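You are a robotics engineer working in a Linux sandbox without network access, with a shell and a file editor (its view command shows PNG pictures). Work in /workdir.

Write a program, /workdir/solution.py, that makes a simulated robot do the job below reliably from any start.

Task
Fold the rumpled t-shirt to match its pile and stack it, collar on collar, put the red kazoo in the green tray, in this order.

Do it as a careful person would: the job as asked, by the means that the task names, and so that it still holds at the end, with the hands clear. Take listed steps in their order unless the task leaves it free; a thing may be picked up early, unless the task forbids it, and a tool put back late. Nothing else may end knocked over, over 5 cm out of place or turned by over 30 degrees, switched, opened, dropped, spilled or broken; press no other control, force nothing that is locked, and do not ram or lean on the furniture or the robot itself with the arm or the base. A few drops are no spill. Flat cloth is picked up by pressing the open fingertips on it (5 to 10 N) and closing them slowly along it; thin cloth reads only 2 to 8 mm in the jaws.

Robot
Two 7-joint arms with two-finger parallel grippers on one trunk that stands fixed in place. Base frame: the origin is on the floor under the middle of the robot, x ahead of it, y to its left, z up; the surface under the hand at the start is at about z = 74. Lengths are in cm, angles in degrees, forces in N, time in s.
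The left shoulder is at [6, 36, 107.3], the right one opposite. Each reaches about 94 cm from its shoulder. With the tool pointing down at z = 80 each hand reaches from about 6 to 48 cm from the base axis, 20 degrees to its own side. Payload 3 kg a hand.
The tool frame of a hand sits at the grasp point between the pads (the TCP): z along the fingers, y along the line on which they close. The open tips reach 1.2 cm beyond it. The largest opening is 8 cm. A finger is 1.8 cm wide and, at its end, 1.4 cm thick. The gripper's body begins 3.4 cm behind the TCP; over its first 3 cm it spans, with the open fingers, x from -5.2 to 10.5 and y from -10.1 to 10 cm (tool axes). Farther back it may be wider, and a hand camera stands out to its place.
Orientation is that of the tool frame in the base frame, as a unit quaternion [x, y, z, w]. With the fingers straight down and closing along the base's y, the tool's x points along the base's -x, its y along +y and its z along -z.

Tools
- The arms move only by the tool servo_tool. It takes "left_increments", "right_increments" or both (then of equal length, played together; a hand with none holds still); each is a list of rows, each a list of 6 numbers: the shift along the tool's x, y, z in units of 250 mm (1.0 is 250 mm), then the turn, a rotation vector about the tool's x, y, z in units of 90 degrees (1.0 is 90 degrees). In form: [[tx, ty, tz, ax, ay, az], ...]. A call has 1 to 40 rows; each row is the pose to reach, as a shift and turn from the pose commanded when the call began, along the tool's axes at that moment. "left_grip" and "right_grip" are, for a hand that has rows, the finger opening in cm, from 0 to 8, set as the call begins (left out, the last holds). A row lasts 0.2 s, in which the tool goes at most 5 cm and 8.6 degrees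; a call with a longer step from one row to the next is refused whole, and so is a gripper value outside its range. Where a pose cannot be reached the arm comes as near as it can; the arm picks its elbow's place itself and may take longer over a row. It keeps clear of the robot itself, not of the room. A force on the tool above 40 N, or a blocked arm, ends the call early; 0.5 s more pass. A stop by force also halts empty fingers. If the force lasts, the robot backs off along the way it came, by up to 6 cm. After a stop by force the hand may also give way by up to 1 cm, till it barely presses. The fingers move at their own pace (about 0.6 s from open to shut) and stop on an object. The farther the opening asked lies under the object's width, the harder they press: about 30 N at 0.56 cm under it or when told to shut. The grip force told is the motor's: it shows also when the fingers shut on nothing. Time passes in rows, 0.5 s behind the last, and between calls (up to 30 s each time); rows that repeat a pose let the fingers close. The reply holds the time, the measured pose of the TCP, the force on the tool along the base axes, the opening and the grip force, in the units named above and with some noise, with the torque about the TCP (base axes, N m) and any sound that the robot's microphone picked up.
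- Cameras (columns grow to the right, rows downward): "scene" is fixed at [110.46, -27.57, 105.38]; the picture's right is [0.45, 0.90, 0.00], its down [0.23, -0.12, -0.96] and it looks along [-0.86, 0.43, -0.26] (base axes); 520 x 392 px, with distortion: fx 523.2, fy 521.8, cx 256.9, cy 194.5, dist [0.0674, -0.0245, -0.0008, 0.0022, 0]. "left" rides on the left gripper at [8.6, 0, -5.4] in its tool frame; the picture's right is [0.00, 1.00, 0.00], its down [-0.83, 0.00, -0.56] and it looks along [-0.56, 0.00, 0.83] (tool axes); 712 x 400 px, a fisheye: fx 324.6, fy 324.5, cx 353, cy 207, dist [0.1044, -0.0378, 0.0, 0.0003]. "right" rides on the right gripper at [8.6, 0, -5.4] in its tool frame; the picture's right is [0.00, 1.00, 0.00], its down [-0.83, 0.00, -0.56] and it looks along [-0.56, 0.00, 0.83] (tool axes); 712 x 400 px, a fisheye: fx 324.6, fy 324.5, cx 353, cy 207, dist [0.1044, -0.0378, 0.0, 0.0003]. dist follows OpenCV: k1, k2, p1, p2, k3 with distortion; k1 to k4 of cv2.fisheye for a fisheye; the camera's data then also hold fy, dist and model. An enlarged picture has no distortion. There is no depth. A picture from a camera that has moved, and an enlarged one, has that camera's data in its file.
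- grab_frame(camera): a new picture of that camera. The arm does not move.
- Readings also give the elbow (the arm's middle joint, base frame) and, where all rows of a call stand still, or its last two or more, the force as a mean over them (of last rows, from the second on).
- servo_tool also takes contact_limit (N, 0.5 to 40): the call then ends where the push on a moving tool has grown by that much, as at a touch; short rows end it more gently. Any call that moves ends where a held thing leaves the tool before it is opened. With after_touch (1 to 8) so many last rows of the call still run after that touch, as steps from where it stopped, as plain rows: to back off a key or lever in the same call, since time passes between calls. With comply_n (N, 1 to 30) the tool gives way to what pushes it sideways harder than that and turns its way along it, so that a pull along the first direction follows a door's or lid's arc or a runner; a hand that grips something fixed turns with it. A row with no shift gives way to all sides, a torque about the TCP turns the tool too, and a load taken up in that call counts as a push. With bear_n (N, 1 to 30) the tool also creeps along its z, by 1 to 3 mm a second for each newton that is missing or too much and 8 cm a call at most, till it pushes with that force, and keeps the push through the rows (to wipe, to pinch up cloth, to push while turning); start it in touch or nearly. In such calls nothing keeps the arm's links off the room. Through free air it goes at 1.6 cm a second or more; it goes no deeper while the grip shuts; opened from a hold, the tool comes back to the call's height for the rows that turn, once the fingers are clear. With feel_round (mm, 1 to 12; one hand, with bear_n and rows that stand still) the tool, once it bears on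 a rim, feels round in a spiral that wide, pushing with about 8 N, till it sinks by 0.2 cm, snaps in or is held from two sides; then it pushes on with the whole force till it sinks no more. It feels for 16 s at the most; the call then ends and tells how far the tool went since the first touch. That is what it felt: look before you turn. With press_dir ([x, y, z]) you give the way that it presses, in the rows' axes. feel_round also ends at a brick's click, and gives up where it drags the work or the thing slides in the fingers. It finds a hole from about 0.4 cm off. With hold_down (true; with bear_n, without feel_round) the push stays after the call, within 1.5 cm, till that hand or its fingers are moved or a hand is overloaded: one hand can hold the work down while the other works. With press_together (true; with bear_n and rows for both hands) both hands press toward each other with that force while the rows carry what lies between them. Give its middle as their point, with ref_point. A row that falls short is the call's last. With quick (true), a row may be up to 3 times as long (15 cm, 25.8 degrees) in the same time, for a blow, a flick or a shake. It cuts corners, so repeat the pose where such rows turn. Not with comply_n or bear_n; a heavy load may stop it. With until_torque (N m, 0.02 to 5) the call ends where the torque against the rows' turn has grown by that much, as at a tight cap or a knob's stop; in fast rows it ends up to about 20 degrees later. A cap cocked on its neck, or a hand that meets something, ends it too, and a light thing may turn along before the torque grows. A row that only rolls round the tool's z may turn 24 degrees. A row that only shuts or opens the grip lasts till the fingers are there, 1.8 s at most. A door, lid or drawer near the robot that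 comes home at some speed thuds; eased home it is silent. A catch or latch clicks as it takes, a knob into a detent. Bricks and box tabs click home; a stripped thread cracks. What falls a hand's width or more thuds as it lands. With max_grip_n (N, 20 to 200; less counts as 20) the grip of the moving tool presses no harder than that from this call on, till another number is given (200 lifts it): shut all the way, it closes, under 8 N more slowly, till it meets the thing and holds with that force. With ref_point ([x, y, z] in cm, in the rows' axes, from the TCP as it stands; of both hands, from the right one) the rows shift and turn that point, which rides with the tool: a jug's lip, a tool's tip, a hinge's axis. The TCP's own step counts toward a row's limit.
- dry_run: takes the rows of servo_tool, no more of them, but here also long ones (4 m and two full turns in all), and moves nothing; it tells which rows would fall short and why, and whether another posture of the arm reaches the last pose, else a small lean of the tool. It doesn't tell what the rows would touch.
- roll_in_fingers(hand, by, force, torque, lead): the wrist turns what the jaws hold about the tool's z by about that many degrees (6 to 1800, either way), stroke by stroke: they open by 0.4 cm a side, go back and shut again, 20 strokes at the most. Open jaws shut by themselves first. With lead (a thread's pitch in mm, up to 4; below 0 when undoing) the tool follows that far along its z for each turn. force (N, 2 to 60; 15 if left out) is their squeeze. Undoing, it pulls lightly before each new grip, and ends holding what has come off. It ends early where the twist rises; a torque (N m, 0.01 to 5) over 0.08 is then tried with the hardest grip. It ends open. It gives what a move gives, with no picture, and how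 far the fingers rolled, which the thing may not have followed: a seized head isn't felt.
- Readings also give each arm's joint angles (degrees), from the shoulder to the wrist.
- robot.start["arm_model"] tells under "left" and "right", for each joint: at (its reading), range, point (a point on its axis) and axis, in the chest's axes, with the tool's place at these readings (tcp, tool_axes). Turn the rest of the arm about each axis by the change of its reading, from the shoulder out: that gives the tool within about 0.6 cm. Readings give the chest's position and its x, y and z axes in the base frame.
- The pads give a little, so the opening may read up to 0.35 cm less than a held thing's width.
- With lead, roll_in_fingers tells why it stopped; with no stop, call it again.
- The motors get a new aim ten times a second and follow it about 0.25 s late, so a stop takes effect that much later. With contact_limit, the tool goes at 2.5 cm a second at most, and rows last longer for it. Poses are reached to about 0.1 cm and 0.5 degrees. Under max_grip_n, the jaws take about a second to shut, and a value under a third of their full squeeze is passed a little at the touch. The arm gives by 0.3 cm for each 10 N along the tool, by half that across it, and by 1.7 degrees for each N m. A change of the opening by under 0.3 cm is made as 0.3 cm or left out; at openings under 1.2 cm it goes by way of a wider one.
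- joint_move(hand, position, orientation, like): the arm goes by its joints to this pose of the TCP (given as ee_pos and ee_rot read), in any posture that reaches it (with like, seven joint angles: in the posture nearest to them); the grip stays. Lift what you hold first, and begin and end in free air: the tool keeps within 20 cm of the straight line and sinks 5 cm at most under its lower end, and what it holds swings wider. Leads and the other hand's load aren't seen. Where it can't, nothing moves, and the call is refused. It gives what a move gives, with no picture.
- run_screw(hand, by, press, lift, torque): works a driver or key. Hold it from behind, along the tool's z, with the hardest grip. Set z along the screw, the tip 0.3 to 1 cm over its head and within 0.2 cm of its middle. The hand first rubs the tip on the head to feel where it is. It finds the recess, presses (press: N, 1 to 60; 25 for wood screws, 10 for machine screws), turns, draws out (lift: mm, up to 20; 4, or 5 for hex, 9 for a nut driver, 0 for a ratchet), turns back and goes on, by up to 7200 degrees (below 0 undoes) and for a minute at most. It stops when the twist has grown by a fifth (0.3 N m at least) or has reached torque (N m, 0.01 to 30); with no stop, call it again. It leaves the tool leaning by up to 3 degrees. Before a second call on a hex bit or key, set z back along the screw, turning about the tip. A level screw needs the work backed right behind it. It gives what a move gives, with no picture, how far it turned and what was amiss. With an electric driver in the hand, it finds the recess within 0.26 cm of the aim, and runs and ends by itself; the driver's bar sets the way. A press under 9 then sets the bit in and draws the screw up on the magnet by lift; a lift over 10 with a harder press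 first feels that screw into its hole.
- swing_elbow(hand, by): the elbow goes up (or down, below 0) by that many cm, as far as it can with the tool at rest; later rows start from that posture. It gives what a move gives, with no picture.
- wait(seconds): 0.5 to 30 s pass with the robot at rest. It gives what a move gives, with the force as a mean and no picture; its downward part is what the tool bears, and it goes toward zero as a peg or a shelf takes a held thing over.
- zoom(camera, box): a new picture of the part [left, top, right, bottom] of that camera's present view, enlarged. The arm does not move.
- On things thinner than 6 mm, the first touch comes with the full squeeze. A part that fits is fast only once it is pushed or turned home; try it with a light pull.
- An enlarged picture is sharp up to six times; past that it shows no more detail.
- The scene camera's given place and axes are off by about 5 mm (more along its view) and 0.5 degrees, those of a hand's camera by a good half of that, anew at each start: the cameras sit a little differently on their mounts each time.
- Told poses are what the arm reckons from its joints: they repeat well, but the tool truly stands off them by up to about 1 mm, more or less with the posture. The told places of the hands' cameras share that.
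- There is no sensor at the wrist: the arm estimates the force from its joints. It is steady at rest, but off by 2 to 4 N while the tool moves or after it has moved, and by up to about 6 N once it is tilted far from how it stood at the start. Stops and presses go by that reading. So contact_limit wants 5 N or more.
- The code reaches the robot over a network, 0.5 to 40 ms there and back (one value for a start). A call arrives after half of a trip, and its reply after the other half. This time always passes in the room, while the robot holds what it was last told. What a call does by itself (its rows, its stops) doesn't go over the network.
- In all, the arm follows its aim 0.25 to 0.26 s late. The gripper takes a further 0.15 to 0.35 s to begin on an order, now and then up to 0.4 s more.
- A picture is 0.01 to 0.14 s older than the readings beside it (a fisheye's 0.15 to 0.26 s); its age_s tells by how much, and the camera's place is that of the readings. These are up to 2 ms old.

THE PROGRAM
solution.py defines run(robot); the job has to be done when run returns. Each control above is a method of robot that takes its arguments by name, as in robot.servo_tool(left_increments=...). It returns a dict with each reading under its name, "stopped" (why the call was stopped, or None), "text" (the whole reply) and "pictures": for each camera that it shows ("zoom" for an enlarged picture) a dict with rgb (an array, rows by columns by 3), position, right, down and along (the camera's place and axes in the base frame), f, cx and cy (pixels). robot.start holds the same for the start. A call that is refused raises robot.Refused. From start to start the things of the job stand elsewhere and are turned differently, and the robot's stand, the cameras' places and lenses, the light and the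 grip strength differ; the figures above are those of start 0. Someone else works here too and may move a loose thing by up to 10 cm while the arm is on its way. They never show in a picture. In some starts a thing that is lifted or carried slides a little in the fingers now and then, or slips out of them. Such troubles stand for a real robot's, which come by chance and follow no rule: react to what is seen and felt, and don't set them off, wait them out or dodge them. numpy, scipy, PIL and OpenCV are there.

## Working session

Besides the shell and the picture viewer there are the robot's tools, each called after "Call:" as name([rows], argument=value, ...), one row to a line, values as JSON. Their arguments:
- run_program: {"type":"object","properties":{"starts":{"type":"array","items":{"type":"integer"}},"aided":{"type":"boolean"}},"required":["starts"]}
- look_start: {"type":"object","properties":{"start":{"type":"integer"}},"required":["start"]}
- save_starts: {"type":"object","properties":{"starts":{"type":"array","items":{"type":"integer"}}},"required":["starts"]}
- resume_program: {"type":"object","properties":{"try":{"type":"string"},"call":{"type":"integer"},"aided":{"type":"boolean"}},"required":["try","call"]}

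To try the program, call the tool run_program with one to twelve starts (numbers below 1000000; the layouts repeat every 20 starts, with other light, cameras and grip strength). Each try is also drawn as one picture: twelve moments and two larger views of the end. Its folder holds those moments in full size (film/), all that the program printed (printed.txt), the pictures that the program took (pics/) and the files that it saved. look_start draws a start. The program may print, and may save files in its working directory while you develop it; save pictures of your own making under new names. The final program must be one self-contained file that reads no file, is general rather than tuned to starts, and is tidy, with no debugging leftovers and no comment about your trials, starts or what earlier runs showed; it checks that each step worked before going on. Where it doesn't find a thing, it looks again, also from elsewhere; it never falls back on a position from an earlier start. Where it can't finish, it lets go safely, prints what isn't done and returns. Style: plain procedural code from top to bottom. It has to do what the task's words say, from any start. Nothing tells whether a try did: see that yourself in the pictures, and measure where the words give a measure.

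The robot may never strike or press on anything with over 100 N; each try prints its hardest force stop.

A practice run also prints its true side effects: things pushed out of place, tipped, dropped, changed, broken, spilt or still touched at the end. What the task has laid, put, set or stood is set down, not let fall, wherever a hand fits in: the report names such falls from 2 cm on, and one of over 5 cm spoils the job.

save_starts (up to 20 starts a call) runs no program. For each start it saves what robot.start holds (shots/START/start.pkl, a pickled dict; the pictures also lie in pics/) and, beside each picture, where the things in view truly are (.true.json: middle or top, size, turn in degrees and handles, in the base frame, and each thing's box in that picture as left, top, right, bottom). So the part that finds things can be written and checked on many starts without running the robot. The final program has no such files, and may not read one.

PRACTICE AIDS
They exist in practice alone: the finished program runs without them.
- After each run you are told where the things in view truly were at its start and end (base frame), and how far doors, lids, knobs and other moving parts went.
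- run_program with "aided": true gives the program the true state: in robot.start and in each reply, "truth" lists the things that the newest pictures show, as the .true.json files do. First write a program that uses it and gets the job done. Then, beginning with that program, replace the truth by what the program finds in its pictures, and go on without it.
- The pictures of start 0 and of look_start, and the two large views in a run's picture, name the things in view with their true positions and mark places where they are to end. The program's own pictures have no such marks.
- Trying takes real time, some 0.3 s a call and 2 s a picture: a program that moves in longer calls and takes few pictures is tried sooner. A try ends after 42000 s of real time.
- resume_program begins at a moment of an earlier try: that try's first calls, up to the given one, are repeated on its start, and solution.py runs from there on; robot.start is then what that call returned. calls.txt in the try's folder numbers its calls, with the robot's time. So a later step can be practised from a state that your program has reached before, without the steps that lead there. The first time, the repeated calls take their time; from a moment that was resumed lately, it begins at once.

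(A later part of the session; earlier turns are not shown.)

```bash
cd /workdir; cat src/d_fold.py src/d_stack.py src/e_kazoo.py src/f_run.py
```

```text
# ---------------------------------------------------------------- folding

def arches(poses, goals, low, upright=0):
    """For each hand the arch from its pinch to its goal, which it reaches at the height low."""
    paths = {}
    for hand, pose in poses.items():
        shift = goals[hand] - pose[:2]
        peak = 0.4 * length(shift)
        paths[hand] = [pose_at(hand, pose[:2] + part * shift, max(pose[2] + rise * peak, low + lift),
                               pose[3], (1 - upright * part) * pose[4:])
                       for part, rise, lift in ((0.2, 0.55, 0.5), (0.5, 1, 1.2), (0.8, 0.55, 0.8), (1, 0, 0))]
    return paths


def fold_side(shirt, side, crease):
    """Fold one side and its sleeve over the line through two points, the first at the hem."""
    (hem, _), (cuff, _) = corners_of(shirt, side)
    if hem is None or cuff is None:
        return False
    inward = across(unit(heading(crease[1] - crease[0])))
    inward *= np.sign((crease[0] - cuff) @ inward)
    places = dict(zip(HANDS, sorted([hem - 0.5 * inward, cuff], key=lambda place: -place[1])))
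    goals = {hand: mirrored(place, crease[0], inward) - 1.5 * inward for hand, place in places.items()}
    options = {hand: pinch_poses(hand, place, heading(inward) + 90, freedom=50) for hand, place in places.items()}
    poses = choose(options, lambda poses: arches(poses, goals, TABLE + 2.7, 1))
    note("  side", side, "places", places, "goals", goals, "ok", bool(poses))
    if not poses or not pinch(poses, 3.2) or not move(arches(poses, goals, TABLE + 2.7, 1), 2.5):
        return False
    let_go({hand: 3 * inward for hand in HANDS}, 2.4)
    return True


def crease_seen(fit, edge, side):
    """How far out the outline runs on a folded side, at the hem and at the shoulder."""
    u, v = ((edge - fit[2]) @ np.linalg.inv(fit[:2])).T
    chosen = (side * u > 4) & (v > 4) & (v < 35)
    if chosen.sum() < 20:
        return np.full(2, np.inf)
    return np.polyval(np.polyfit(v[chosen], side * u[chosen], 1), [0, 40])


def fold_sides(shirt):
    """Fold both sides in to the pile's width, a little narrower at the hem; give the collar's direction or None."""
    half = now["pile"]["wide"] / 2 + np.array([-0.8, 0.1])
    first = 1 if shirt["fit"][0, 0] < 0 else -1
    if not fold_side(shirt, first, placed(shirt["fit"], np.column_stack([first * half, [0, 40]]))):
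        return None
    picture, mask = see_shirt(28, 58)
    features = [contour_of(mask), dark_lines(picture, mask, TABLE + 0.4)]
    pattern = [(points[first * points[:, 0] < 4], normals[first * points[:, 0] < 4]) for points, normals in PATTERN]
    fit = refined(refined(shirt["fit"], features, pattern)[0], features, pattern)[0]
    excess = crease_seen(fit, features[0][0], first) - half
    note("  first crease excess", excess.round(1), "moved", (placed(fit, [0, 20]) - placed(shirt["fit"], [0, 20])).round(1))
    if abs(excess).max() > 3:
        return None
    half = half - np.clip(0.5 * excess, -1, 1)
    if not fold_side({"fit": fit, "mask": mask}, -first, placed(fit, np.column_stack([-first * half, [0, 40]]))):
        return None
    return heading(fit[1])


def see_strip(toward):
    """The shirt with its sides folded in: hem, direction, length and shoulders; None if it is not straight."""
    _, mask = see_shirt(27, 58)
    angle = toward
    for _ in range(2):
        v, u = turned(GRID[mask], -angle).T
        start, end = np.percentile(v, [0.5, 99.8])
        stations = np.linspace(start + 2.5, end - 5, 12)
        sides = np.array([np.percentile(u[abs(v - station) < 1], [0, 100]) for station in stations])
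        slope, offset = np.polyfit(stations, sides.mean(1), 1)
        hem = turned([start, offset + slope * start], angle)
        angle += np.degrees(np.arctan(slope))
    sides -= (offset + slope * stations)[:, None]
    excess = np.diff(sides)[:, 0] - now["pile"]["wide"]
    note("  strip", hem.round(1), round(angle, 1), round(end - start, 1), sides.round(1).T.tolist())
    if not 39 < end - start < 45 or excess.max() > 2.8 or excess[6:].min() < -2.5:
        return None
    v, u = turned(GRID[mask] - hem, -angle).T
    shoulders = [hem + turned([v[abs(u - inner) < 0.5].max() - 1.9, inner], angle) for inner in sides[-1] + [2, -2]]
    return {"mask": mask, "hem": hem, "angle": angle, "long": end - start, "shoulders": shoulders}


def close_pairs(spots):
    """Poses for two pinches a hand's width apart, the hands leaning apart with their cameras outside."""
    near, far = sorted(spots, key=lambda spot: spot[0])
    for outer, skews in (("right", (30, 45, 15, 60, 0)), ("left", (0, 30, 55))):
        for skew in skews:
            away = heading(far - near) + skew * SIDE[outer]
            yield {HANDS[outer == "left"]: np.array([*near, TABLE + 1.35, away, *(18 * unit(away))]),
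                   outer: np.array([*far, TABLE + 1.35, away - 180 * SIDE[outer], *(-18 * unit(away))])}


def apart(poses):
    return {hand: pose_at(hand, pose[:2] + [0, 13 * SIDE[hand]], TABLE + 22, pose[3], pose[4:])
            for hand, pose in poses.items()}


def plan_half_fold(strip):
    """The pinches at the shoulders and their ways over to the hem, or None if the hands have no room there."""
    up = unit(strip["angle"])
    crease = strip["hem"] + (strip["long"] - now["pile"]["long"]) * up
    for poses in close_pairs(strip["shoulders"]):
        goals = {hand: mirrored(pose[:2], crease, up) + 3 * up for hand, pose in poses.items()}
        paths = arches(poses, goals, TABLE + 3.4)
        stops = [(hand, pose) for hand in HANDS
                 for pose in (poses[hand], paths[hand][-1], paths[hand][-1] - [*(5 * up), 0, 0, 0, 0])]
        note("   pair", [round(clearance(pose, False), 1) for hand, pose in stops], [round(wrist_distance(hand, pose)) for hand, pose in stops])
        if all(clearance(pose, False) > 0.1 and wrist_distance(hand, pose) < REACH + 2.5 for hand, pose in stops):
            if reachable({hand: [pose] + approach(hand, poses[hand])[::3] + paths[hand]
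                          for hand, pose in apart(poses).items()}):
                return poses, paths
    return None


def shift_strip(strip):
    """Take the strip by both ends and slide it to where both hands have room at its shoulders and its hem."""
    up, long = unit(strip["angle"]), strip["long"]
    near = 7.5 * np.sign(up[1])
    cloth = np.array([[x, y] for x in np.linspace(0, long, 9) for y in (-9.5, 0, 9.5)])
    hands = np.array([[x, y] for x in (-3, long + 5) for y in (-12, -4, 4, 12)])
    stops = [(hand, [x, near * SIDE[hand]]) for hand in HANDS for x in (-1, long - 3)]
    _, hem, angle = best_place(90 * np.sign(up[1]) + np.arange(-56, 41, 8), cloth, stops, hands)
    turn = wrap(angle - strip["angle"])
    ends = dict(zip(HANDS, (long - 3.5, 2.0)[::int(np.sign(up[1]))]))
    note("  shift to", hem, angle)

    def way(poses):
        return {hand: [pose_at(hand, strip["hem"] + part * (hem - strip["hem"])
                               + ends[hand] * unit(strip["angle"] + part * turn), TABLE + 2.6,
                               pose[3] + part * turn, pose[4:]) for part in (0.25, 0.5, 0.75, 1)]
                for hand, pose in poses.items()}

    poses = choose({hand: pinch_poses(hand, strip["hem"] + ends[hand] * up, strip["angle"] + 90, turn)
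                    for hand in HANDS}, way)
    if poses and pinch(poses, 3) and move(way(poses), 2.5):
        let_go({hand: 2 * np.sign(ends[hand] - long / 2) * unit(angle) for hand in HANDS})
        now["shirt"] = hem + long / 2 * unit(angle)
    put_down()


def fold_in_half(toward):
    """Fold the upper half over onto the hem, so that the chest is on top; tell whether that was done."""
    for _ in range(4):
        strip = see_strip(toward)
        if strip is None:
            return False
        toward, plan = strip["angle"], plan_half_fold(strip)
        if plan is None:
            shift_strip(strip)
            continue
        poses, paths = plan
        move({hand: [pose] for hand, pose in apart(poses).items()}, 9, grip=5)
        folded = pinch(poses, 5) and move(paths, 3)
        let_go({hand: -5 * folded * unit(toward) for hand in HANDS}, 3.5)
        move({hand: [raised(hand, 8), pose] for hand, pose in apart({hand: now[hand] for hand in HANDS}).items()}, 9)
        if folded:
            now["shirt"] = strip["hem"] + 9 * unit(toward)
            return True
    return False


# ---------------------------------------------------------------- stacking

# Drawn by a corner, the folded shirt follows like a cart with a wheel so far behind the hand.
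WHEEL = 18.0
# The hand's height over the pile, by the way that this wheel has still to go.
RAMP = np.array([[0, 3.2], [5.3, 8], [10.5, 11], [17, 11], [27.5, 7], [38, -2.3]])


def see_packet():
    """The folded shirt on the table: middle, collar direction, size and where its label is; None if not neat."""
    picture, mask = see_shirt(20, 46)
    found = patches(coloured(from_above(picture, TABLE + 1.2), "orange") & grown(mask, 1), 100)
    printed = read_print(picture, TABLE + 2.4, found[0]) if found else None
    if printed is None:
        return None
    angle = printed[1] + wrap(box(found[0])[3] - printed[1], 90)
    v, u = turned(GRID[found[0]] - printed[0], -angle).T
    (fold, _), (right, left) = np.percentile([v, u], [0.5, 99.5], axis=1).T
    collar = COLLAR[1] - PRINT[1]
    packet = {"angle": angle, "long": collar - fold, "wide": left - right,
              "label": -np.array([fold + collar, right + left]) / 2}
    packet["middle"] = printed[0] - turned(packet["label"], angle)
    note("  packet", {k: np.round(x, 1).tolist() for k, x in packet.items()}, "print", printed[1], "end", round(v.max(), 1), "fill %.2f" % squareness(found[0]))
    pile = now["pile"]
    neat = (abs(packet["long"] - pile["long"]) < 3 and abs(packet["wide"] - pile["wide"]) < 3
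            and abs(packet["label"][1]) < 2.2 and v.max() < collar + 3 and squareness(found[0]) > 0.8)
    return packet if neat else None


def rolled(start, legs):
    """The wheel's places and headings along legs that each have a length and a turn."""
    states = [np.array(start, float)]
    for run, turn in legs:
        count = int(np.ceil(max(np.hypot(run, WHEEL * np.radians(turn)) / 3.7, abs(turn) / 7)))
        for _ in range(count):
            states.append(states[-1] + [*(run / count * unit(states[-1][2] + turn / count / 2)), turn / count])
    return np.array(states)


def courses(start, goal):
    """Ways for the wheel that are made of a bend, a straight, a bend and a last gentle bend; and their strain."""
    radii = (-30, -16, -9, -5, 5, 9, 16, 30)
    for last in (15, 0, -15, -30, -45, -60):
        entry = rolled(goal + [0, 0, -0.1 * last], [(-30, -last)])[-1]
        for first, second in product(radii, radii):
            line = entry[:2] + second * across(unit(entry[2])) - start[:2] - first * across(unit(start[2]))
            if length(line) > abs(second - first):
                straight = heading(line) - np.degrees(np.arcsin((second - first) / length(line)))
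                bends = [(radius, turn % (360 * np.sign(radius)))
                         for radius, turn in ((first, straight - start[2]), (second, entry[2] - straight))]
                legs = [(radius * np.radians(turn), turn) for radius, turn in bends]
                legs = [legs[0], (np.sqrt(line @ line - (second - first) ** 2), 0), legs[1], (30, last)]
                if sum(abs(turn) for _, turn in legs) < 400:
                    yield legs, (sum(abs(turn) * (0.01 + 0.3 / abs(radius)) for radius, turn in bends)
                                 + 0.002 * last ** 2 + 0.03 * sum(run for run, _ in legs))


def plan_drag(packet):
    """The hand's places, headings and ways still to go as it draws the folded shirt by a corner onto the pile."""
    pile = now["pile"]
    corner = 1.7 - np.array([packet["long"], packet["wide"]]) / 2
    # Closing the fingers gathers the corner and so draws the rest of the shirt 2 cm nearer.
    start, goal = (np.append(thing["middle"] + turned(corner - back * unit(heading(corner)), thing["angle"]),
                             thing["angle"] + heading(corner)) for thing, back in ((packet, WHEEL), (pile, WHEEL + 2)))
    outline = rectangle(0, 0, packet["long"], packet["wide"])
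    outline = turned(np.vstack([outline, (outline + np.roll(outline, 1, 0)) / 2]) - corner, -heading(corner))
    best = (np.inf,)
    for legs, cost in sorted(courses(start, goal), key=lambda item: item[1]):
        if cost > best[0]:
            break
        states = rolled(start, legs)
        left = np.append(np.cumsum(length(np.diff(states[::-1, :2], axis=0)))[::-1], 0)
        places = states[:, :2] + WHEEL * unit(states[:, 2]).T
        cloth = np.array([place + turned(outline, angle) for place, angle in zip(places, states[:, 2])])
        distance = length(places - SHOULDER["right"][:2])
        cost += (0.1 * (np.maximum(distance - 77, 0) ** 2 + np.maximum(30 - distance, 0) ** 2).sum()
                 + 0.3 * (np.maximum(2.5 - at(now["room"], cloth[left > 33]).min(1, initial=9), 0) ** 2).sum()
                 + 0.05 * (np.maximum(-at(now["inside"], cloth).min(1), 0) ** 2).sum())
        if cost < best[0]:
            best = cost, np.column_stack([places, states[:, 2], left])
            now["legs"] = legs  # dev
    note("  drag cost %.1f" % best[0], np.round(now["legs"]).tolist())
    return best[1]


def drag_to_pile(packet):
    """Draw the folded shirt up onto the pile, or as far toward it as the wrist turns; tell whether it is there."""
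    course = plan_drag(packet)
    top, place = now["pile"]["top"], course[0, :2]
    heights = np.interp(course[:, 3], RAMP[:, 0], np.append(top + RAMP[:-1, 1], TABLE + 2.6))
    middles = np.array([middle_yaw("right", spot) for spot in course[:, :2]])
    options = []
    for yaw in easy_yaw("right", place, course[0, 2] + 90) + np.array([-180, 0, 180]):
        yaws = yaw + course[:, 2] - course[0, 2]
        way = [pose_at("right", *stop) for stop in zip(course[:, :2], heights, yaws)]
        count = np.cumprod(abs(yaws - middles) < 150).sum()
        pose = pose_at("right", place, TABLE + 1.6, yaw)
        options += [(pose, way)] if count == len(way) else []
        options += [(pose, way[:min(count, (course[:, 3] > 46).sum())])]
    for pose, way in sorted(options, key=lambda option: -len(option[1])):
        if len(way) > 3 and reachable({"right": approach("right", pose)[::3] + way[::-2][::-1]}):
            break
    else:
        return False
    note("  way", len(way), "of", len(course), np.round(way[::-4][::-1]).astype(int).tolist())
    if not pinch({"right": pose}, 5) or not move({"right": way[1:]}, 3.9):
        put_down()
        return False
    onward = unit(course[len(way) - 1, 2])
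    now["shirt"] = way[-1][:2] - 11 * onward
    let_go({"right": 1.5 * onward}, 3.5)
    return len(way) == len(course)


def see_stacked(packet):
    """The folded shirt as it lies on the pile, or None if its print does not show there."""
    pile = now["pile"]
    travel({"right": view_pose("right", pile["middle"], 42)})
    picture = snap("right", rectangle(pile["middle"], 0, 46, 46))
    found = patches(coloured(from_above(picture, pile["top"] + 0.5), "orange") & now["table"], 100)
    printed = read_print(picture, pile["top"] + 2.3, found[0]) if found else None
    if printed is None:
        return None
    note("  stacked", turned(printed[0] - turned(packet["label"], printed[1]) - pile["middle"], -pile["angle"]).round(1), round(wrap(printed[1] - pile["angle"])), "union", np.round(box(found[0])[1:], 1), "pile", pile)
    return dict(packet, middle=printed[0] - turned(packet["label"], printed[1]), angle=printed[1])


def stack():
    """Bring the folded shirt onto the pile; tell whether it lies there true."""
    read_pile(look("right", now["pile"]["middle"], 38), now["pile"]["top"], now["pile"]["middle"])
    for _ in range(5):
        packet = see_packet()
        if packet is None:
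            return False
        if drag_to_pile(packet):
            see_stacked(packet)
            return True
    return False


# ---------------------------------------------------------------- the kazoo

def spot(picture, colour):
    """The box round the red kazoo or the green tray in a picture, or None."""
    found = things_of(from_above(picture, TABLE + 1.2), colour)
    return box(found[0]) if found else None


def see_kazoo_and_tray(near):
    """Look round their last place, then from elsewhere."""
    for shift, height in (([0, 0], 40), ([0, -12], 52), ([10, 10], 52), ([-6, 0], 54), ([16, -10], 54)):
        picture = look("left", near + shift, height)
        kazoo, tray = spot(picture, "red"), spot(picture, "green")
        if kazoo is not None and tray is not None:
            return kazoo, tray
    raise Failed("the red kazoo and the green tray were not both found")


def inside(kazoo, tray):
    ends = turned(kazoo[0] + np.outer([-0.5, 0.5], kazoo[1] * unit(kazoo[3])) - tray[0], -tray[3])
    return bool((abs(ends) < np.array([tray[1], tray[2]]) / 2).all())


def grip_place(picture, kazoo):
    """The place near the kazoo's middle at which the open fingers keep farthest from its neighbours."""
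    image = from_above(picture, TABLE + 1.8)
    others = np.any([np.zeros_like(now["table"])] + things_of(image, "blue") + things_of(image, "green"), 0)
    room = np.minimum(cv2.distanceTransform((~others).astype(np.uint8), cv2.DIST_L2, 5) * CELL, 0.6)
    fingers = np.array([[x, y] for x in (-0.9, 0, 0.9) for y in (-3.4, -2.7, -2, 2, 2.7, 3.4)])
    shifts = np.array(list(product(np.arange(-3, 3.1, 0.5), (-0.5, 0, 0.5))))
    scores = [at(room, kazoo[0] + turned(fingers + shift, kazoo[3])).mean() - 0.02 * length(shift) for shift in shifts]
    return shifts[np.argmax(scores)]


def pick_kazoo(kazoo):
    """Take the kazoo across its body, following it if it is moved; give its middle in the hand's axes, or None."""
    for _ in range(4):
        place, yaw = kazoo[0], easy_yaw("left", kazoo[0], kazoo[3])
        travel({"left": pose_at("left", place, TABLE + 15, yaw)}, 4)
        picture = snap("left")
        kazoo = spot(picture, "red")
        if kazoo is None:
            return None
        if length(kazoo[0] - place) < 2 and abs(wrap(kazoo[3] - yaw, 180)) < 15:
            break
    else:
        return None
    yaw += wrap(kazoo[3] - yaw, 180)
    shift = grip_place(picture, (*kazoo[:3], yaw))
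    low = pose_at("left", kazoo[0] + turned(shift, yaw), TABLE + 1.6, yaw)
    note("  kazoo", kazoo, shift)
    if move({"left": [low + [0, 0, 4.5, 0, 0, 0]]}, 3):
        move({"left": [low]}, 0.5, contact_limit=8)
    if now["left"][2] > TABLE + 5:
        return None
    move({"left": [now["left"]] * 2}, 1, grip=0, max_grip_n=25)
    if gap("left") > 1 and move({"left": [raised("left", 4.2)]}, 1.4) and gap("left") > 1:
        return np.array([-shift[0], 0])
    return None


def set_kazoo_down(held, tray):
    """Carry the kazoo low over the tray's rim and lower it along the tray until it rests on the floor."""
    for _ in range(3):
        yaw = now["left"][3] + wrap(tray[3] - now["left"][3], 180)
        if abs(yaw - middle_yaw("left", tray[0])) > 150:
            yaw = easy_yaw("left", tray[0], yaw)
        above = pose_at("left", tray[0] - turned(held, yaw), TABLE + 5.9, yaw)
        if not move({"left": [above]}, 2.5) and gap("left") < 1:
            return
        move({"left": [above - [0, 0, 4.1, 0, 0, 0]]}, 0.4, contact_limit=6)
        if now["left"][2] < TABLE + 3.0 or gap("left") < 1:
            return
        move({"left": [raised("left", 3)]}, 1.5)
        tray = spot(look("right", tray[0] - [0, 26], 44), "green") or tray
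        travel({"right": rest_pose("right")})
    move({"left": [raised("left", -5)]}, 0.4, contact_limit=6)


def put_kazoo_in_tray():
    near = GRID[now["things"]].mean(0)
    travel({"right": rest_pose("right")})
    for _ in range(7):
        kazoo, tray = see_kazoo_and_tray(near)
        near = (kazoo[0] + tray[0]) / 2
        if inside(kazoo, tray):
            return
        held = pick_kazoo(kazoo)
        if held is not None:
            set_kazoo_down(held, tray)
        move({"left": [now["left"], raised("left", 1.5), raised("left", 8)]}, [1, 1.5, 3.5], grip=4)
    raise Failed("the red kazoo could not be put in the green tray")


# ---------------------------------------------------------------- the job

def fold_and_stack():
    """Spread the shirt, fold it and stack it; begin again from the spreading if a step goes wrong."""
    passes = iter(range(8))
    for _ in range(2):
        toward = fold_sides(spread(passes))
        if toward is not None and fold_in_half(toward) and stack():
            return
        note("  AGAIN")
        put_down()
    raise Failed("the shirt could not be folded neatly onto its pile")


def run(robot):
    now.update(robot=robot, reply=robot.start)
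    now.update({hand: measured(hand, 0) for hand in HANDS})
    to_do = ["fold the t-shirt and stack it on its pile", "put the red kazoo in the green tray"]
    try:
        find_pile(*survey())
        fold_and_stack()
        to_do.pop(0)
        put_kazoo_in_tray()
    except (Failed, robot.Refused) as error:
        print(f"Stopped: {error}. Not done: {'; '.join(to_do)}.")
        put_down()
    travel({hand: rest_pose(hand) for hand in HANDS})
```

```bash
cd /workdir; cat src/hook.py dev/mock.py dev/sheet2.py dev/last.sh dev/lay.py; ls runs/008_start10 | head -30
```

```text
# ======== development harness ========
import os, pickle, time, traceback
cv2.setNumThreads(1)
_log = []
def print(*a, **k):
    if not _log: _log.append(open('log.txt', 'w'))
    _log[0].write(' '.join(str(x) for x in a) + '\n'); _log[0].flush()
note = print
class Spy:
    def __init__(s, robot):
        s.r = robot; s.start = robot.start; s.Refused = robot.Refused; s.n = 0; s.T = robot.start.get('truth'); s.cpu = time.process_time()
    def __getattr__(s, name):
        def call(**k):
            import sys
            f = sys._getframe(1); names = []
            while f and f.f_code.co_name != 'run': names.append(f.f_code.co_name); f = f.f_back
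            t = time.time(); cpu = time.process_time() - s.cpu
            r = getattr(s.r, name)(**k); s.n += 1; s.cpu = time.process_time()
            who = '<'.join(n for n in names[:4] if n not in ('move', 'snap', 'travel', 'reachable'))
            if name == 'dry_run':
                if 'short' in r['text']: print(f'[{s.n}] DRY {who}', r['text'][:260].replace('\n', ' '))
                return r
            if r.get('pictures') and name in ('grab_frame', 'zoom'):
                s.T = r.get('truth'); pic = next(iter(r['pictures'].values()))
                pickle.dump((pic, s.T, {h: now[h] for h in HANDS}), open(f'p{s.n:03d}_{names[1] if len(names)>1 else ""}.pkl', 'wb'))
                T = [x for x in s.T or [] if x['name'] == 'orange t-shirt']
                print(f'[{s.n}] PIC {who} cpu {cpu:.1f}', {k: v for k, v in T[0].items() if k not in ('name',)} if T else '', 'PILE', [(t['centre'], t['yaw']) for t in s.T or [] if t['name'].startswith('folded') and t['centre'][2] > 76.5])
            else:
                out = []
                for h in HANDS:
                    if h + '_increments' in k:
                        rows = k[h + '_increments']; e = np.array(r[h + '_ee_pos']) - (now[h][:3] + frame(now[h]).apply(np.array(rows[-1][:3]) * 25))
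                        out.append(f"{h[0]}{np.round(r[h+'_ee_pos'],1).tolist()} e{np.round(e,1).tolist()} F{r[h+'_ft_force']} g{r[h+'_finger_gap']}/{r[h+'_finger_force']} J{np.round(r[h+'_joint angles']).astype(int).tolist()}".replace(', ', ','))
                extra = [l for l in r['text'].split('\n') if l and not l.startswith(('left_', 'right_', 'time_s', 'chest'))]
                print(f"[{s.n}] t{r['time_s']} n{len(rows) if out else 0} real{time.time()-t:.0f} cpu{cpu:.1f} {who}", ' '.join(out), extra or '', 'STOP' if r['stopped'] else '')
            return r
        return call
_run = run
def run(robot):
    now['id'] = int(os.getcwd().split('start')[-1].split('_')[0])
    try: _run(Spy(robot))
    except Exception: print(traceback.format_exc())
"""Origami mock: checks row limits, reach and geometry; renders pictures from a table map."""
import glob,sys,os,pickle,json,numpy as np,cv2
from scipy.spatial.transform import Rotation as Rot
n=int(sys.argv[1]); seed=int(sys.argv[2]) if len(sys.argv)>2 else n
PSLIP=float(sys.argv[3]) if len(sys.argv)>3 else 0
d=f'/tmp/mock_start{n}'; os.system(f'rm -rf {d}'); os.makedirs(d); os.chdir(d)
G={}; exec(open('/workdir/solution.py').read(),G)
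turned,unit,across,heading,length=[G[k] for k in 'turned unit across heading length'.split()]
rng=np.random.default_rng(seed)
K=10; X0=np.array([0.,-120.]); SH=(1200,2000)
def cells(p): return np.round((np.asarray(p)-X0)[...,::-1]*K).astype(np.int32)
# material
uv=np.stack(np.meshgrid(np.arange(-25,25,0.07),np.arange(0,42,0.07),indexing='ij'),-1).reshape(-1,2)
def tex(front):
    im=np.zeros((440,520,3),np.uint8); c=lambda p:np.round((np.asarray(p,float)+[26,1])*10).astype(np.int32)
    cv2.fillPoly(im,[c(G['OUTLINE'])],(165,80,22))
    for l in G['SEAMS']:
        for k in (1,-1): cv2.polylines(im,[c(np.array(l)*[k,1])],False,(130,60,16),2)
    if front:
        cv2.circle(im,tuple(c(G['PRINT']).tolist()),36,(45,22,12),-1); cv2.circle(im,tuple(c(G['PRINT']).tolist()),11,(200,190,180),-1)
        cv2.rectangle(im,tuple(c([-4.7,22.8]).tolist()),tuple(c([4.7,25.2]).tolist()),(80,38,14),-1)
    return im
TF,TB=tex(1),tex(0); ij=np.round((uv+[26,1])*10).astype(int); keep=TF[ij[:,1],ij[:,0],0]>0; uv,ij=uv[keep],ij[keep]
CF,CB=TF[ij[:,1],ij[:,0]],TB[ij[:,1],ij[:,0]]
def rect(c,a,l,w): return c+turned(np.array([[1,1],[1,-1],[-1,-1],[-1,1]])*[l/2,w/2],a)
class R:
    class Refused(Exception): pass
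    def __init__(s):
        s.start=pickle.load(open(f'/workdir/shots/{n}/start.pkl','rb')); s.t=0; s.npic=0
        T={t['name']:t for t in sorted(sum([pickle.load(open(f,'rb'))[1] for f in glob.glob(f'/workdir/runs/007_start{n}/p00*')],[]),key=lambda t:t.get('centre',[0,0,0])[2])}
        s.T=T; s.p={h:(np.array(s.start[h+'_ee_pos']),Rot.from_quat(s.start[h+'_ee_rot'])) for h in ('left','right')}
        s.gap={h:8 for h in s.p}; s.held={}; s.track={h:[] for h in s.p}
        p0=pickle.load(open(glob.glob(f'/workdir/runs/007_start{n}/p002*')[0],'rb'))[0]
        s.table=cv2.boxPoints(cv2.minAreaRect(np.float32(G['GRID'][G['table_top'](p0,G['from_above'](p0,74))])))
        s.front=np.full(len(uv),rng.random()<.5); s.xy=turned((uv-[0,21])*[-1 if s.front[0] else 1,1]*[-1,1],rng.uniform(0,360)); s.layer=np.zeros(len(uv))
        for k in range(2): s.fold(s.xy.mean(0),unit(rng.uniform(0,360)))
        s.xy+=np.array(T['orange t-shirt']['centre'][:2])-s.xy.mean(0); s.onpile=False
    def fold(s,o,nrm):
        m=(s.xy-o)@nrm<0; s.xy[m]-=2*np.outer((s.xy[m]-o)@nrm,nrm); s.front[m]^=True; s.layer[m]=2*s.layer.max()+1-s.layer[m]
    def rep(s):
        r=dict(stopped=s.stop,text='',time_s=round(s.t,1),pictures={})
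        for h,(p,Q) in s.p.items(): r.update({h+'_ee_pos':p.tolist(),h+'_ee_rot':Q.as_quat().tolist(),h+'_ft_force':[0,0,8],h+'_finger_gap':s.gap[h],h+'_finger_force':1})
        return r
    stop=None
    def poses(s,h,rows):
        p0,Q0=s.p[h]; return [(p0+Q0.apply(np.array(r[:3])*25),Q0*Rot.from_rotvec(np.array(r[3:])*90,degrees=True)) for r in rows]
    def far(s,h,b):
        f=b[1].apply([0,0,1]); return G['wrist_distance'](h,b[0],unit(heading(f))*np.degrees(np.arccos(np.clip(-f[2],-1,1))))
    def dry_run(s,**k):
        assert len({len(v) for v in k.values()})==1
        ok=all(s.far(h,b)<71 for h in s.p if h+'_increments' in k for b in s.poses(h,k[h+'_increments']))
        return {'text':'every row is in reach' if ok else 'would fall short'}
    def servo_tool(s,**k):
        s.stop=None; hs=[h for h in s.p if h+'_increments' in k]; P={h:s.poses(h,k[h+'_increments']) for h in hs}
        assert len({len(v) for v in P.values()})==1 and len(P[hs[0]])<=40
        rel={}
        for h in hs:
            g=k.get(h+'_grip')
            if g is None: continue
            assert 0<=g<=8
            p=s.p[h][0]
            if g>0:
                if h in s.held: rel[h]=s.held.pop(h)
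                s.gap[h]=g
            elif s.gap[h]>1:
                dd=length(s.xy-p[:2]); kz=s.T['red kazoo']
                if length(np.array(kz['centre'][:2])-p[:2])<2: s.held[h]='kazoo'; s.gap[h]=2.2; s.kyaw=kz['yaw']-heading(s.p[h][1].apply([1,0,0]))
                elif dd.min()<0.5 and p[2]<82: c=np.flatnonzero(dd<0.5); s.held[h]=c[s.layer[c].argmin()]; s.gap[h]=0.3; s.track[h]=[p]
                else: s.gap[h]=0; print('MISS',h,p)
        if rel: s.release(rel)
        for i in range(len(P[hs[0]])):
            for h in hs:
                a,b=s.p[h],P[h][i]; m=3 if k.get('quick') else 1
                assert np.linalg.norm(b[0]-a[0])<=5*m and np.degrees((a[1].inv()*b[1]).magnitude())<=8.6*m,(a,b)
                if s.far(h,b)>70.5: print('   FAR',h,b[0].round(),round(s.far(h,b)))
                s.p[h]=b; s.track[h].append(b[0])
                if h in s.held and rng.random()<PSLIP: print('SLIP'); s.release({h:s.held.pop(h)}); s.gap[h]=0; s.stop='slip'
            s.t+=0.2
            D=length(s.p['left'][0]-s.p['right'][0])
            if D<16: print('   CLOSE',round(D))
            if len(s.held)==2 and 'contact_limit' in k and D>length(uv[s.held['left']]-uv[s.held['right']])+1: s.stop='touch'
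            if s.stop: break
        s.t+=0.5
        return s.rep()
    def release(s,rel):
        h=next(iter(rel))
        if isinstance(rel[h],str):
            s.T['red kazoo']['centre'][:2]=s.p[h][0][:2]; s.T['red kazoo']['yaw']=s.kyaw+heading(s.p[h][1].apply([1,0,0])); print('kazoo at',s.p[h][0].round(1),round(s.T['red kazoo']['yaw']%180),'tray',s.T['green tray']); return
        tr={h:np.array(s.track[h]) for h in rel}; top=tr[h][:,2].max(); a=np.mean([t[0,:2] for t in tr.values()],0); b=np.mean([t[-1,:2] for t in tr.values()],0)
        if top<74+24: 
            if length(b-a)>3: s.fold((a+b)/2+0.75*unit(heading(b-a)),unit(heading(b-a)))
            print('FOLD',a.round(1),b.round(1)); return
        trail=unit(heading(np.mean([t[np.flatnonzero(t[:,2]>top-1)[-1],:2] for t in tr.values()],0)-b))
        if len(rel)==2:
            m=(uv[rel['left']]+uv[rel['right']])/2; e=unit(heading(uv[rel['left']]-uv[rel['right']])); f=across(e)*np.sign((uv.mean(0)-m)@across(e))
            E=unit(heading(tr['left'][-1]-tr['right'][-1])); F=across(E)*np.sign(trail@across(E))
            s.xy=b+np.outer((uv-m)@e,E)+np.outer((uv-m)@f,F); s.layer[:]=0
            # back up when the map keeps handedness (as the template's own axes)
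            s.front[:]=((across(e)@f)*(across(E)@F)<0); print('LAID',uv[rel['left']].round(),uv[rel['right']].round(),'front',s.front[0],s.xy.mean(0).round())
            if length(uv[rel['left']]-uv[rel['right']])>40 or rng.random()<0.0: s.fold(b+3*F,F)
        else:
            e=unit(heading(s.xy.mean(0)-s.xy[rel[h]])); loc=turned(s.xy-s.xy[rel[h]],-heading(e))
            turn=abs(G['wrap'](s.yaws(h)[0])) if 0 else 0
            if not s.onpile: loc[:,1]*=-1; s.front^=True; s.layer=s.layer.max()-s.layer
            s.xy=b+turned(loc,heading(trail)); s.onpile=tr[h][-1,2]>80 and length(s.xy.mean(0)-s.T['folded orange t-shirt']['centre'][:2])<12
            print('SET',s.onpile,(s.xy.min(0)+s.xy.max(0))/2,s.T['folded orange t-shirt']['centre'])
    def drawn(s):
        xy=s.xy; h=[h for h in s.held if not isinstance(s.held[h],str)]
        if len(h)==1 and s.p[h[0]][0][2]<90 and max(p[2] for p in s.track[h[0]])>110:
            t=np.array(s.track[h[0]]); e=unit(heading(t[t[:,2].argmax(),:2]-t[-1,:2])); m=uv[s.held[h[0]]]
            f=unit(heading(uv.mean(0)-m)); s.xy=xy=t[-1,:2]+np.outer(length(uv-m)*0.88,e)+np.outer((uv-m)@across(f)*0.3,across(e))
        return xy
    def render(s,pic):
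        H,W=pic['rgb'].shape[:2]; u,v=np.meshgrid((np.arange(W)-pic['cx'])/pic['f'],(np.arange(H)-pic['cy'])/pic['f'])
        if pic.get('model')=='fisheye':
            r=np.hypot(u,v)+1e-9; th=np.linspace(0,1.3,500); a=np.interp(r,th*np.polyval([*pic['dist'][::-1],1],th**2),th); u,v=u*np.tan(a)/r,v*np.tan(a)/r
        ray=u[...,None]*pic['right']+v[...,None]*pic['down']+np.array(pic['along'])
        out=np.zeros((H,W,3),np.uint8)+np.uint8([120,80,50])
        def plane(z,im):
            t=(z-pic['position'][2])/np.minimum(ray[...,2],-1e-3); m=((pic['position'][:2]+ray[...,:2]*t[...,None]-X0)[...,::-1]*K).astype(np.float32)
            w=cv2.remap(im,m,None,cv2.INTER_NEAREST); out[w.any(-1)]=w[w.any(-1)]
        def new(): return np.zeros(SH+(3,),np.uint8)
        im=new(); cv2.fillPoly(im,[cells(s.table)],(125,125,125)); P=s.T['folded orange t-shirt']; pc=np.array(P['centre'][:2]); pa=P['yaw']+90
        cv2.fillPoly(im,[cells(rect(pc,pa,24,21))],(150,120,75)); plane(74,im)
        def shirt(z):
            im=new(); xy=s.drawn(); o=np.argsort(s.layer,kind='stable'); c=np.clip(cells(xy[o]),0,[1999,1199]); im[c[:,1],c[:,0]]=np.where(s.front[o,None],CF[o],CB[o])
            e=~im.any(-1); im[e]=cv2.morphologyEx(im,cv2.MORPH_CLOSE,np.ones((3,3),np.uint8))[e]; plane(z,im)
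        if not s.onpile: shirt(74.4)
        im=new()
        for name,col in (('green tray',(40,130,60)),('blue kazoo',(30,60,170)),('red kazoo',(170,30,30))):
            if name not in s.T: continue
            t=s.T[name]
            if 'kazoo' in s.held.values() and name=='red kazoo': continue
            cv2.fillPoly(im,[cells(rect(np.array(t.get('centre',t.get('top'))[:2]),t['yaw'],*t['size'][:2]))],col)
        plane(75.2,im)
        im=new(); m=(abs(uv[:,0])<9.4)&(uv[:,1]>19); c=cells(pc+turned((uv[m]-[0,30.2])[:,::-1],pa)); im[c[:,1],c[:,0]]=CF[m]; plane(78.9,cv2.morphologyEx(im,cv2.MORPH_CLOSE,np.ones((3,3),np.uint8)))
        if s.onpile: shirt(80.7)
        s.npic+=1; cv2.imwrite(f'm{s.npic:02d}.png',out[...,::-1])
        return np.clip(cv2.GaussianBlur(out,(0,0),0.6)+rng.normal(0,1.5,out.shape),0,255).astype(np.uint8)
    def cam(s,camera):
        pic=dict(s.start['pictures'][camera]); p,Q=s.p[camera]
        pic.update(position=p+Q.apply([8.6,0,-5.4]),right=Q.apply([0,1,0]),down=Q.apply([-.829,0,-.559]),along=Q.apply([-.559,0,.829])); return pic
    def grab_frame(s,camera):
        pic=s.cam(camera); pic['rgb']=s.render(pic); r=s.rep(); r['pictures']={camera:pic}; return r
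    def zoom(s,camera,box):
        assert box[2]>box[0]+5 and box[3]>box[1]+5,box
        pic=s.cam(camera); b=np.array(box,float); c=((b[:2]+b[2:])/2-[pic['cx'],pic['cy']])/pic['f']; half=(b[2:]-b[:2])/2/pic['f']
        a=np.linalg.norm(c)+1e-9; al=np.sin(a)*(c[0]*pic['right']+c[1]*pic['down'])/a+np.cos(a)*pic['along']; dn=np.cross(al,pic['right']); dn/=np.linalg.norm(dn)
        f=min(356/np.tan(half[0]),300/np.tan(half[1])); W,H=(2*f*np.tan(half)).astype(int)
        pic=dict(position=pic['position'],along=al,down=dn,right=np.cross(dn,al),f=f,cx=W/2,cy=H/2,rgb=np.zeros((H,W,3)))
        pic['rgb']=s.render(pic); r=s.rep(); r['pictures']={'zoom':pic}; return r
    def wait(s,seconds): s.t+=seconds; return s.rep()
r=R(); G['run'](r); print('T',round(r.t,1),'pics',r.npic)
if os.path.exists('log.txt'): os.system("grep -v '^\\[' log.txt | cut -c1-250")
"""usage: sheet2.py run starts [filter] [cols] : top views of every picture, with truth marks"""
import pickle,glob,numpy as np,cv2,sys,os
exec(open('/workdir/src/a_base.py').read())
def grid(ims,cols,out='/workdir/dev/t.png'):
    h=max(i.shape[0] for i in ims); w=max(i.shape[1] for i in ims)
    ims=[np.pad(i,((0,h-i.shape[0]),(0,w-i.shape[1]),(0,0))) for i in ims]
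    while len(ims)%cols: ims.append(np.zeros_like(ims[0]))
    cv2.imwrite(out,np.vstack([np.hstack(ims[k:k+cols]) for k in range(0,len(ims),cols)]))
def top(f,size=256,half=32,z=74.5):
    pic,T,H=pickle.load(open(f,'rb')); T=[t for t in T or [] if t['name']=='orange t-shirt']
    if T: c=np.array(T[0]['centre'][:2]); z=max(z,T[0]['centre'][2])
    else:
        a=np.array(pic['along']); c=(pic['position']+a*(74-pic['position'][2])/a[2])[:2]
    k=size/2/half; g=c+half-np.stack(np.meshgrid(*[np.arange(size)/k]*2,indexing='ij'),-1)
    im=np.clip(from_above(pic,z,g)[...,::-1]*150,0,255).astype(np.uint8).copy()
    if T:
        for n,p in zip('HhSsN',T[0]['own_corners']+[T[0]['neck']]):
            q=((c+half-p[:2])*k)[::-1].astype(int); cv2.putText(im,n,(int(q[0])-4,int(q[1])+4),0,0.35,(255,255,255),1)
    cv2.putText(im,f.split('start')[1].replace('.pkl','')[:22],(3,12),0,0.42,(255,255,0),1)
    return im
if __name__=='__main__':
    run=sys.argv[1]; flt=(sys.argv[3] if len(sys.argv)>3 else 'see_shirt,stack').split(','); cols=int(sys.argv[4]) if len(sys.argv)>4 else 0
    size=int(sys.argv[5]) if len(sys.argv)>5 else 200; half=float(sys.argv[6]) if len(sys.argv)>6 else 32
    rows=[[top(f,size,half) for f in sorted(glob.glob(f'/workdir/runs/{run}_start{s}/p*.pkl')) if any(x in f.split('/')[-1] for x in flt)] for s in sys.argv[2].split(',')]
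    if cols: grid(sum(rows,[]),cols)
    else:
        n=max(map(len,rows)); grid(sum([r+[np.zeros((size,size,3),np.uint8)]*(n-len(r)) for r in rows],[]),n)
#!/bin/bash
# show the log and the pictures of the latest run
cd /workdir; d=$(ls -td runs/* | head -1); echo $d; sed -E "s/\{'centre': (\[[^]]*\]), 'corners': (.*), 'top_z': ([0-9.]+), 'own.*PILE/c\1 top \3 PILE/; s/ real[0-9]+ cpu[0-9.]+//; s/ e\[[^]]*\]//g" $d/log.txt | cut -c1-${1:-200}
python3 - $d ${2:-0} <<'PY'
import sys,glob
exec(open('dev/sheet2.py').read().split("if __name__")[0])
ims=[]
for f in sorted(glob.glob(sys.argv[1]+'/p*.pkl'))[int(sys.argv[2]):]:
    if any(k in f for k in ('see_','look')): ims.append(top(f,400,19))
    else:
        pic=pickle.load(open(f,'rb'))[0]; im=np.clip(pic['rgb'][...,::-1]*(150/np.median(pic['rgb'])),0,255).astype(np.uint8); h,w=im.shape[:2]; k=min(h,w)
        ims.append(cv2.resize(im[(h-k)//2:(h+k)//2,(w-k)//2:(w+k)//2],(400,400)))
grid(ims,min(len(ims),4 if len(ims)!=6 else 3))
PY
"""layouts as the program measured them"""
import glob,pickle,sys,numpy as np,cv2
for f in ('a_base','b_table'): exec(open(f'/workdir/src/{f}.py').read())
def load(s):
    folder=[d for d in (f'008_start{s}',f'007_start{s}') if glob.glob(f'/workdir/runs/{d}/p004*')][0]
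    p0,p1=(pickle.load(open(glob.glob(f'/workdir/runs/{folder}/p00{k}*')[0],'rb'))[0] for k in (2,4))
    image=from_above(p0,TABLE); now['table']=table_top(p0,image)
    shirts=sorted(patches(coloured(image,"orange")&now["table"],150),key=squareness)
    now["things"]=grown(np.any(sum([things_of(image,c) for c in ("green","red","blue")],[]),0),0.3)
    read_pile(p1,pile_height(p0,p1,grown(shirts[-1],3)),GRID[shirts[-1]].mean(0))
    return image
if __name__=='__main__':
    ims=[]; states={}
    for s in range(20):
        image=load(s); states[s]={k:now[k] for k in ('table','things','pile','board','room','inside')}
        im=np.clip(image[...,::-1]*150,0,255).astype(np.uint8)
        for m,c in ((now['table'],(255,255,0)),(now['board'],(0,255,255)),(now['things'],(255,0,255))):
            cv2.drawContours(im,cv2.findContours(m.astype(np.uint8),0,1)[0],-1,c,2)
        im=cv2.resize(im[::-1,::-1],(380,208),interpolation=cv2.INTER_AREA)
        p=now['pile']; t=GRID[now['table']]
        cv2.putText(im,f"{s} {p['middle'].round().astype(int)} {p['angle']:.0f}",(3,14),0,0.5,(255,255,255),1); ims.append(im)
        print(s,p['middle'].round(1),round(p['angle']),'table',t.min(0).round(),t.max(0).round(),'things',GRID[now['things']].min(0).round(),GRID[now['things']].max(0).round())
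    pickle.dump(states,open('/workdir/dev/states.pkl','wb'))
    cv2.imwrite('/workdir/dev/t.png',np.vstack([np.hstack(ims[k:k+4]) for k in range(0,20,4)]))
calls.txt
film
film.png
log.txt
p002_survey.pkl
p004_look.pkl
p006_see_shirt.pkl
p012_hang_and_spread.pkl
p021_see_shirt.pkl
p031_see_shirt.pkl
p041_see_shirt.pkl
p049_see_shirt.pkl
p057_see_shirt.pkl
p064_look.pkl
p066_see_shirt.pkl
p075_stack.pkl
p078_look.pkl
p079_put_kazoo_in_tray.pkl
p081_pick_kazoo.pkl
p087_set_kazoo_down.pkl
p093_look.pkl
p094_put_kazoo_in_tray.pkl
pics
printed.txt
solution.py
```

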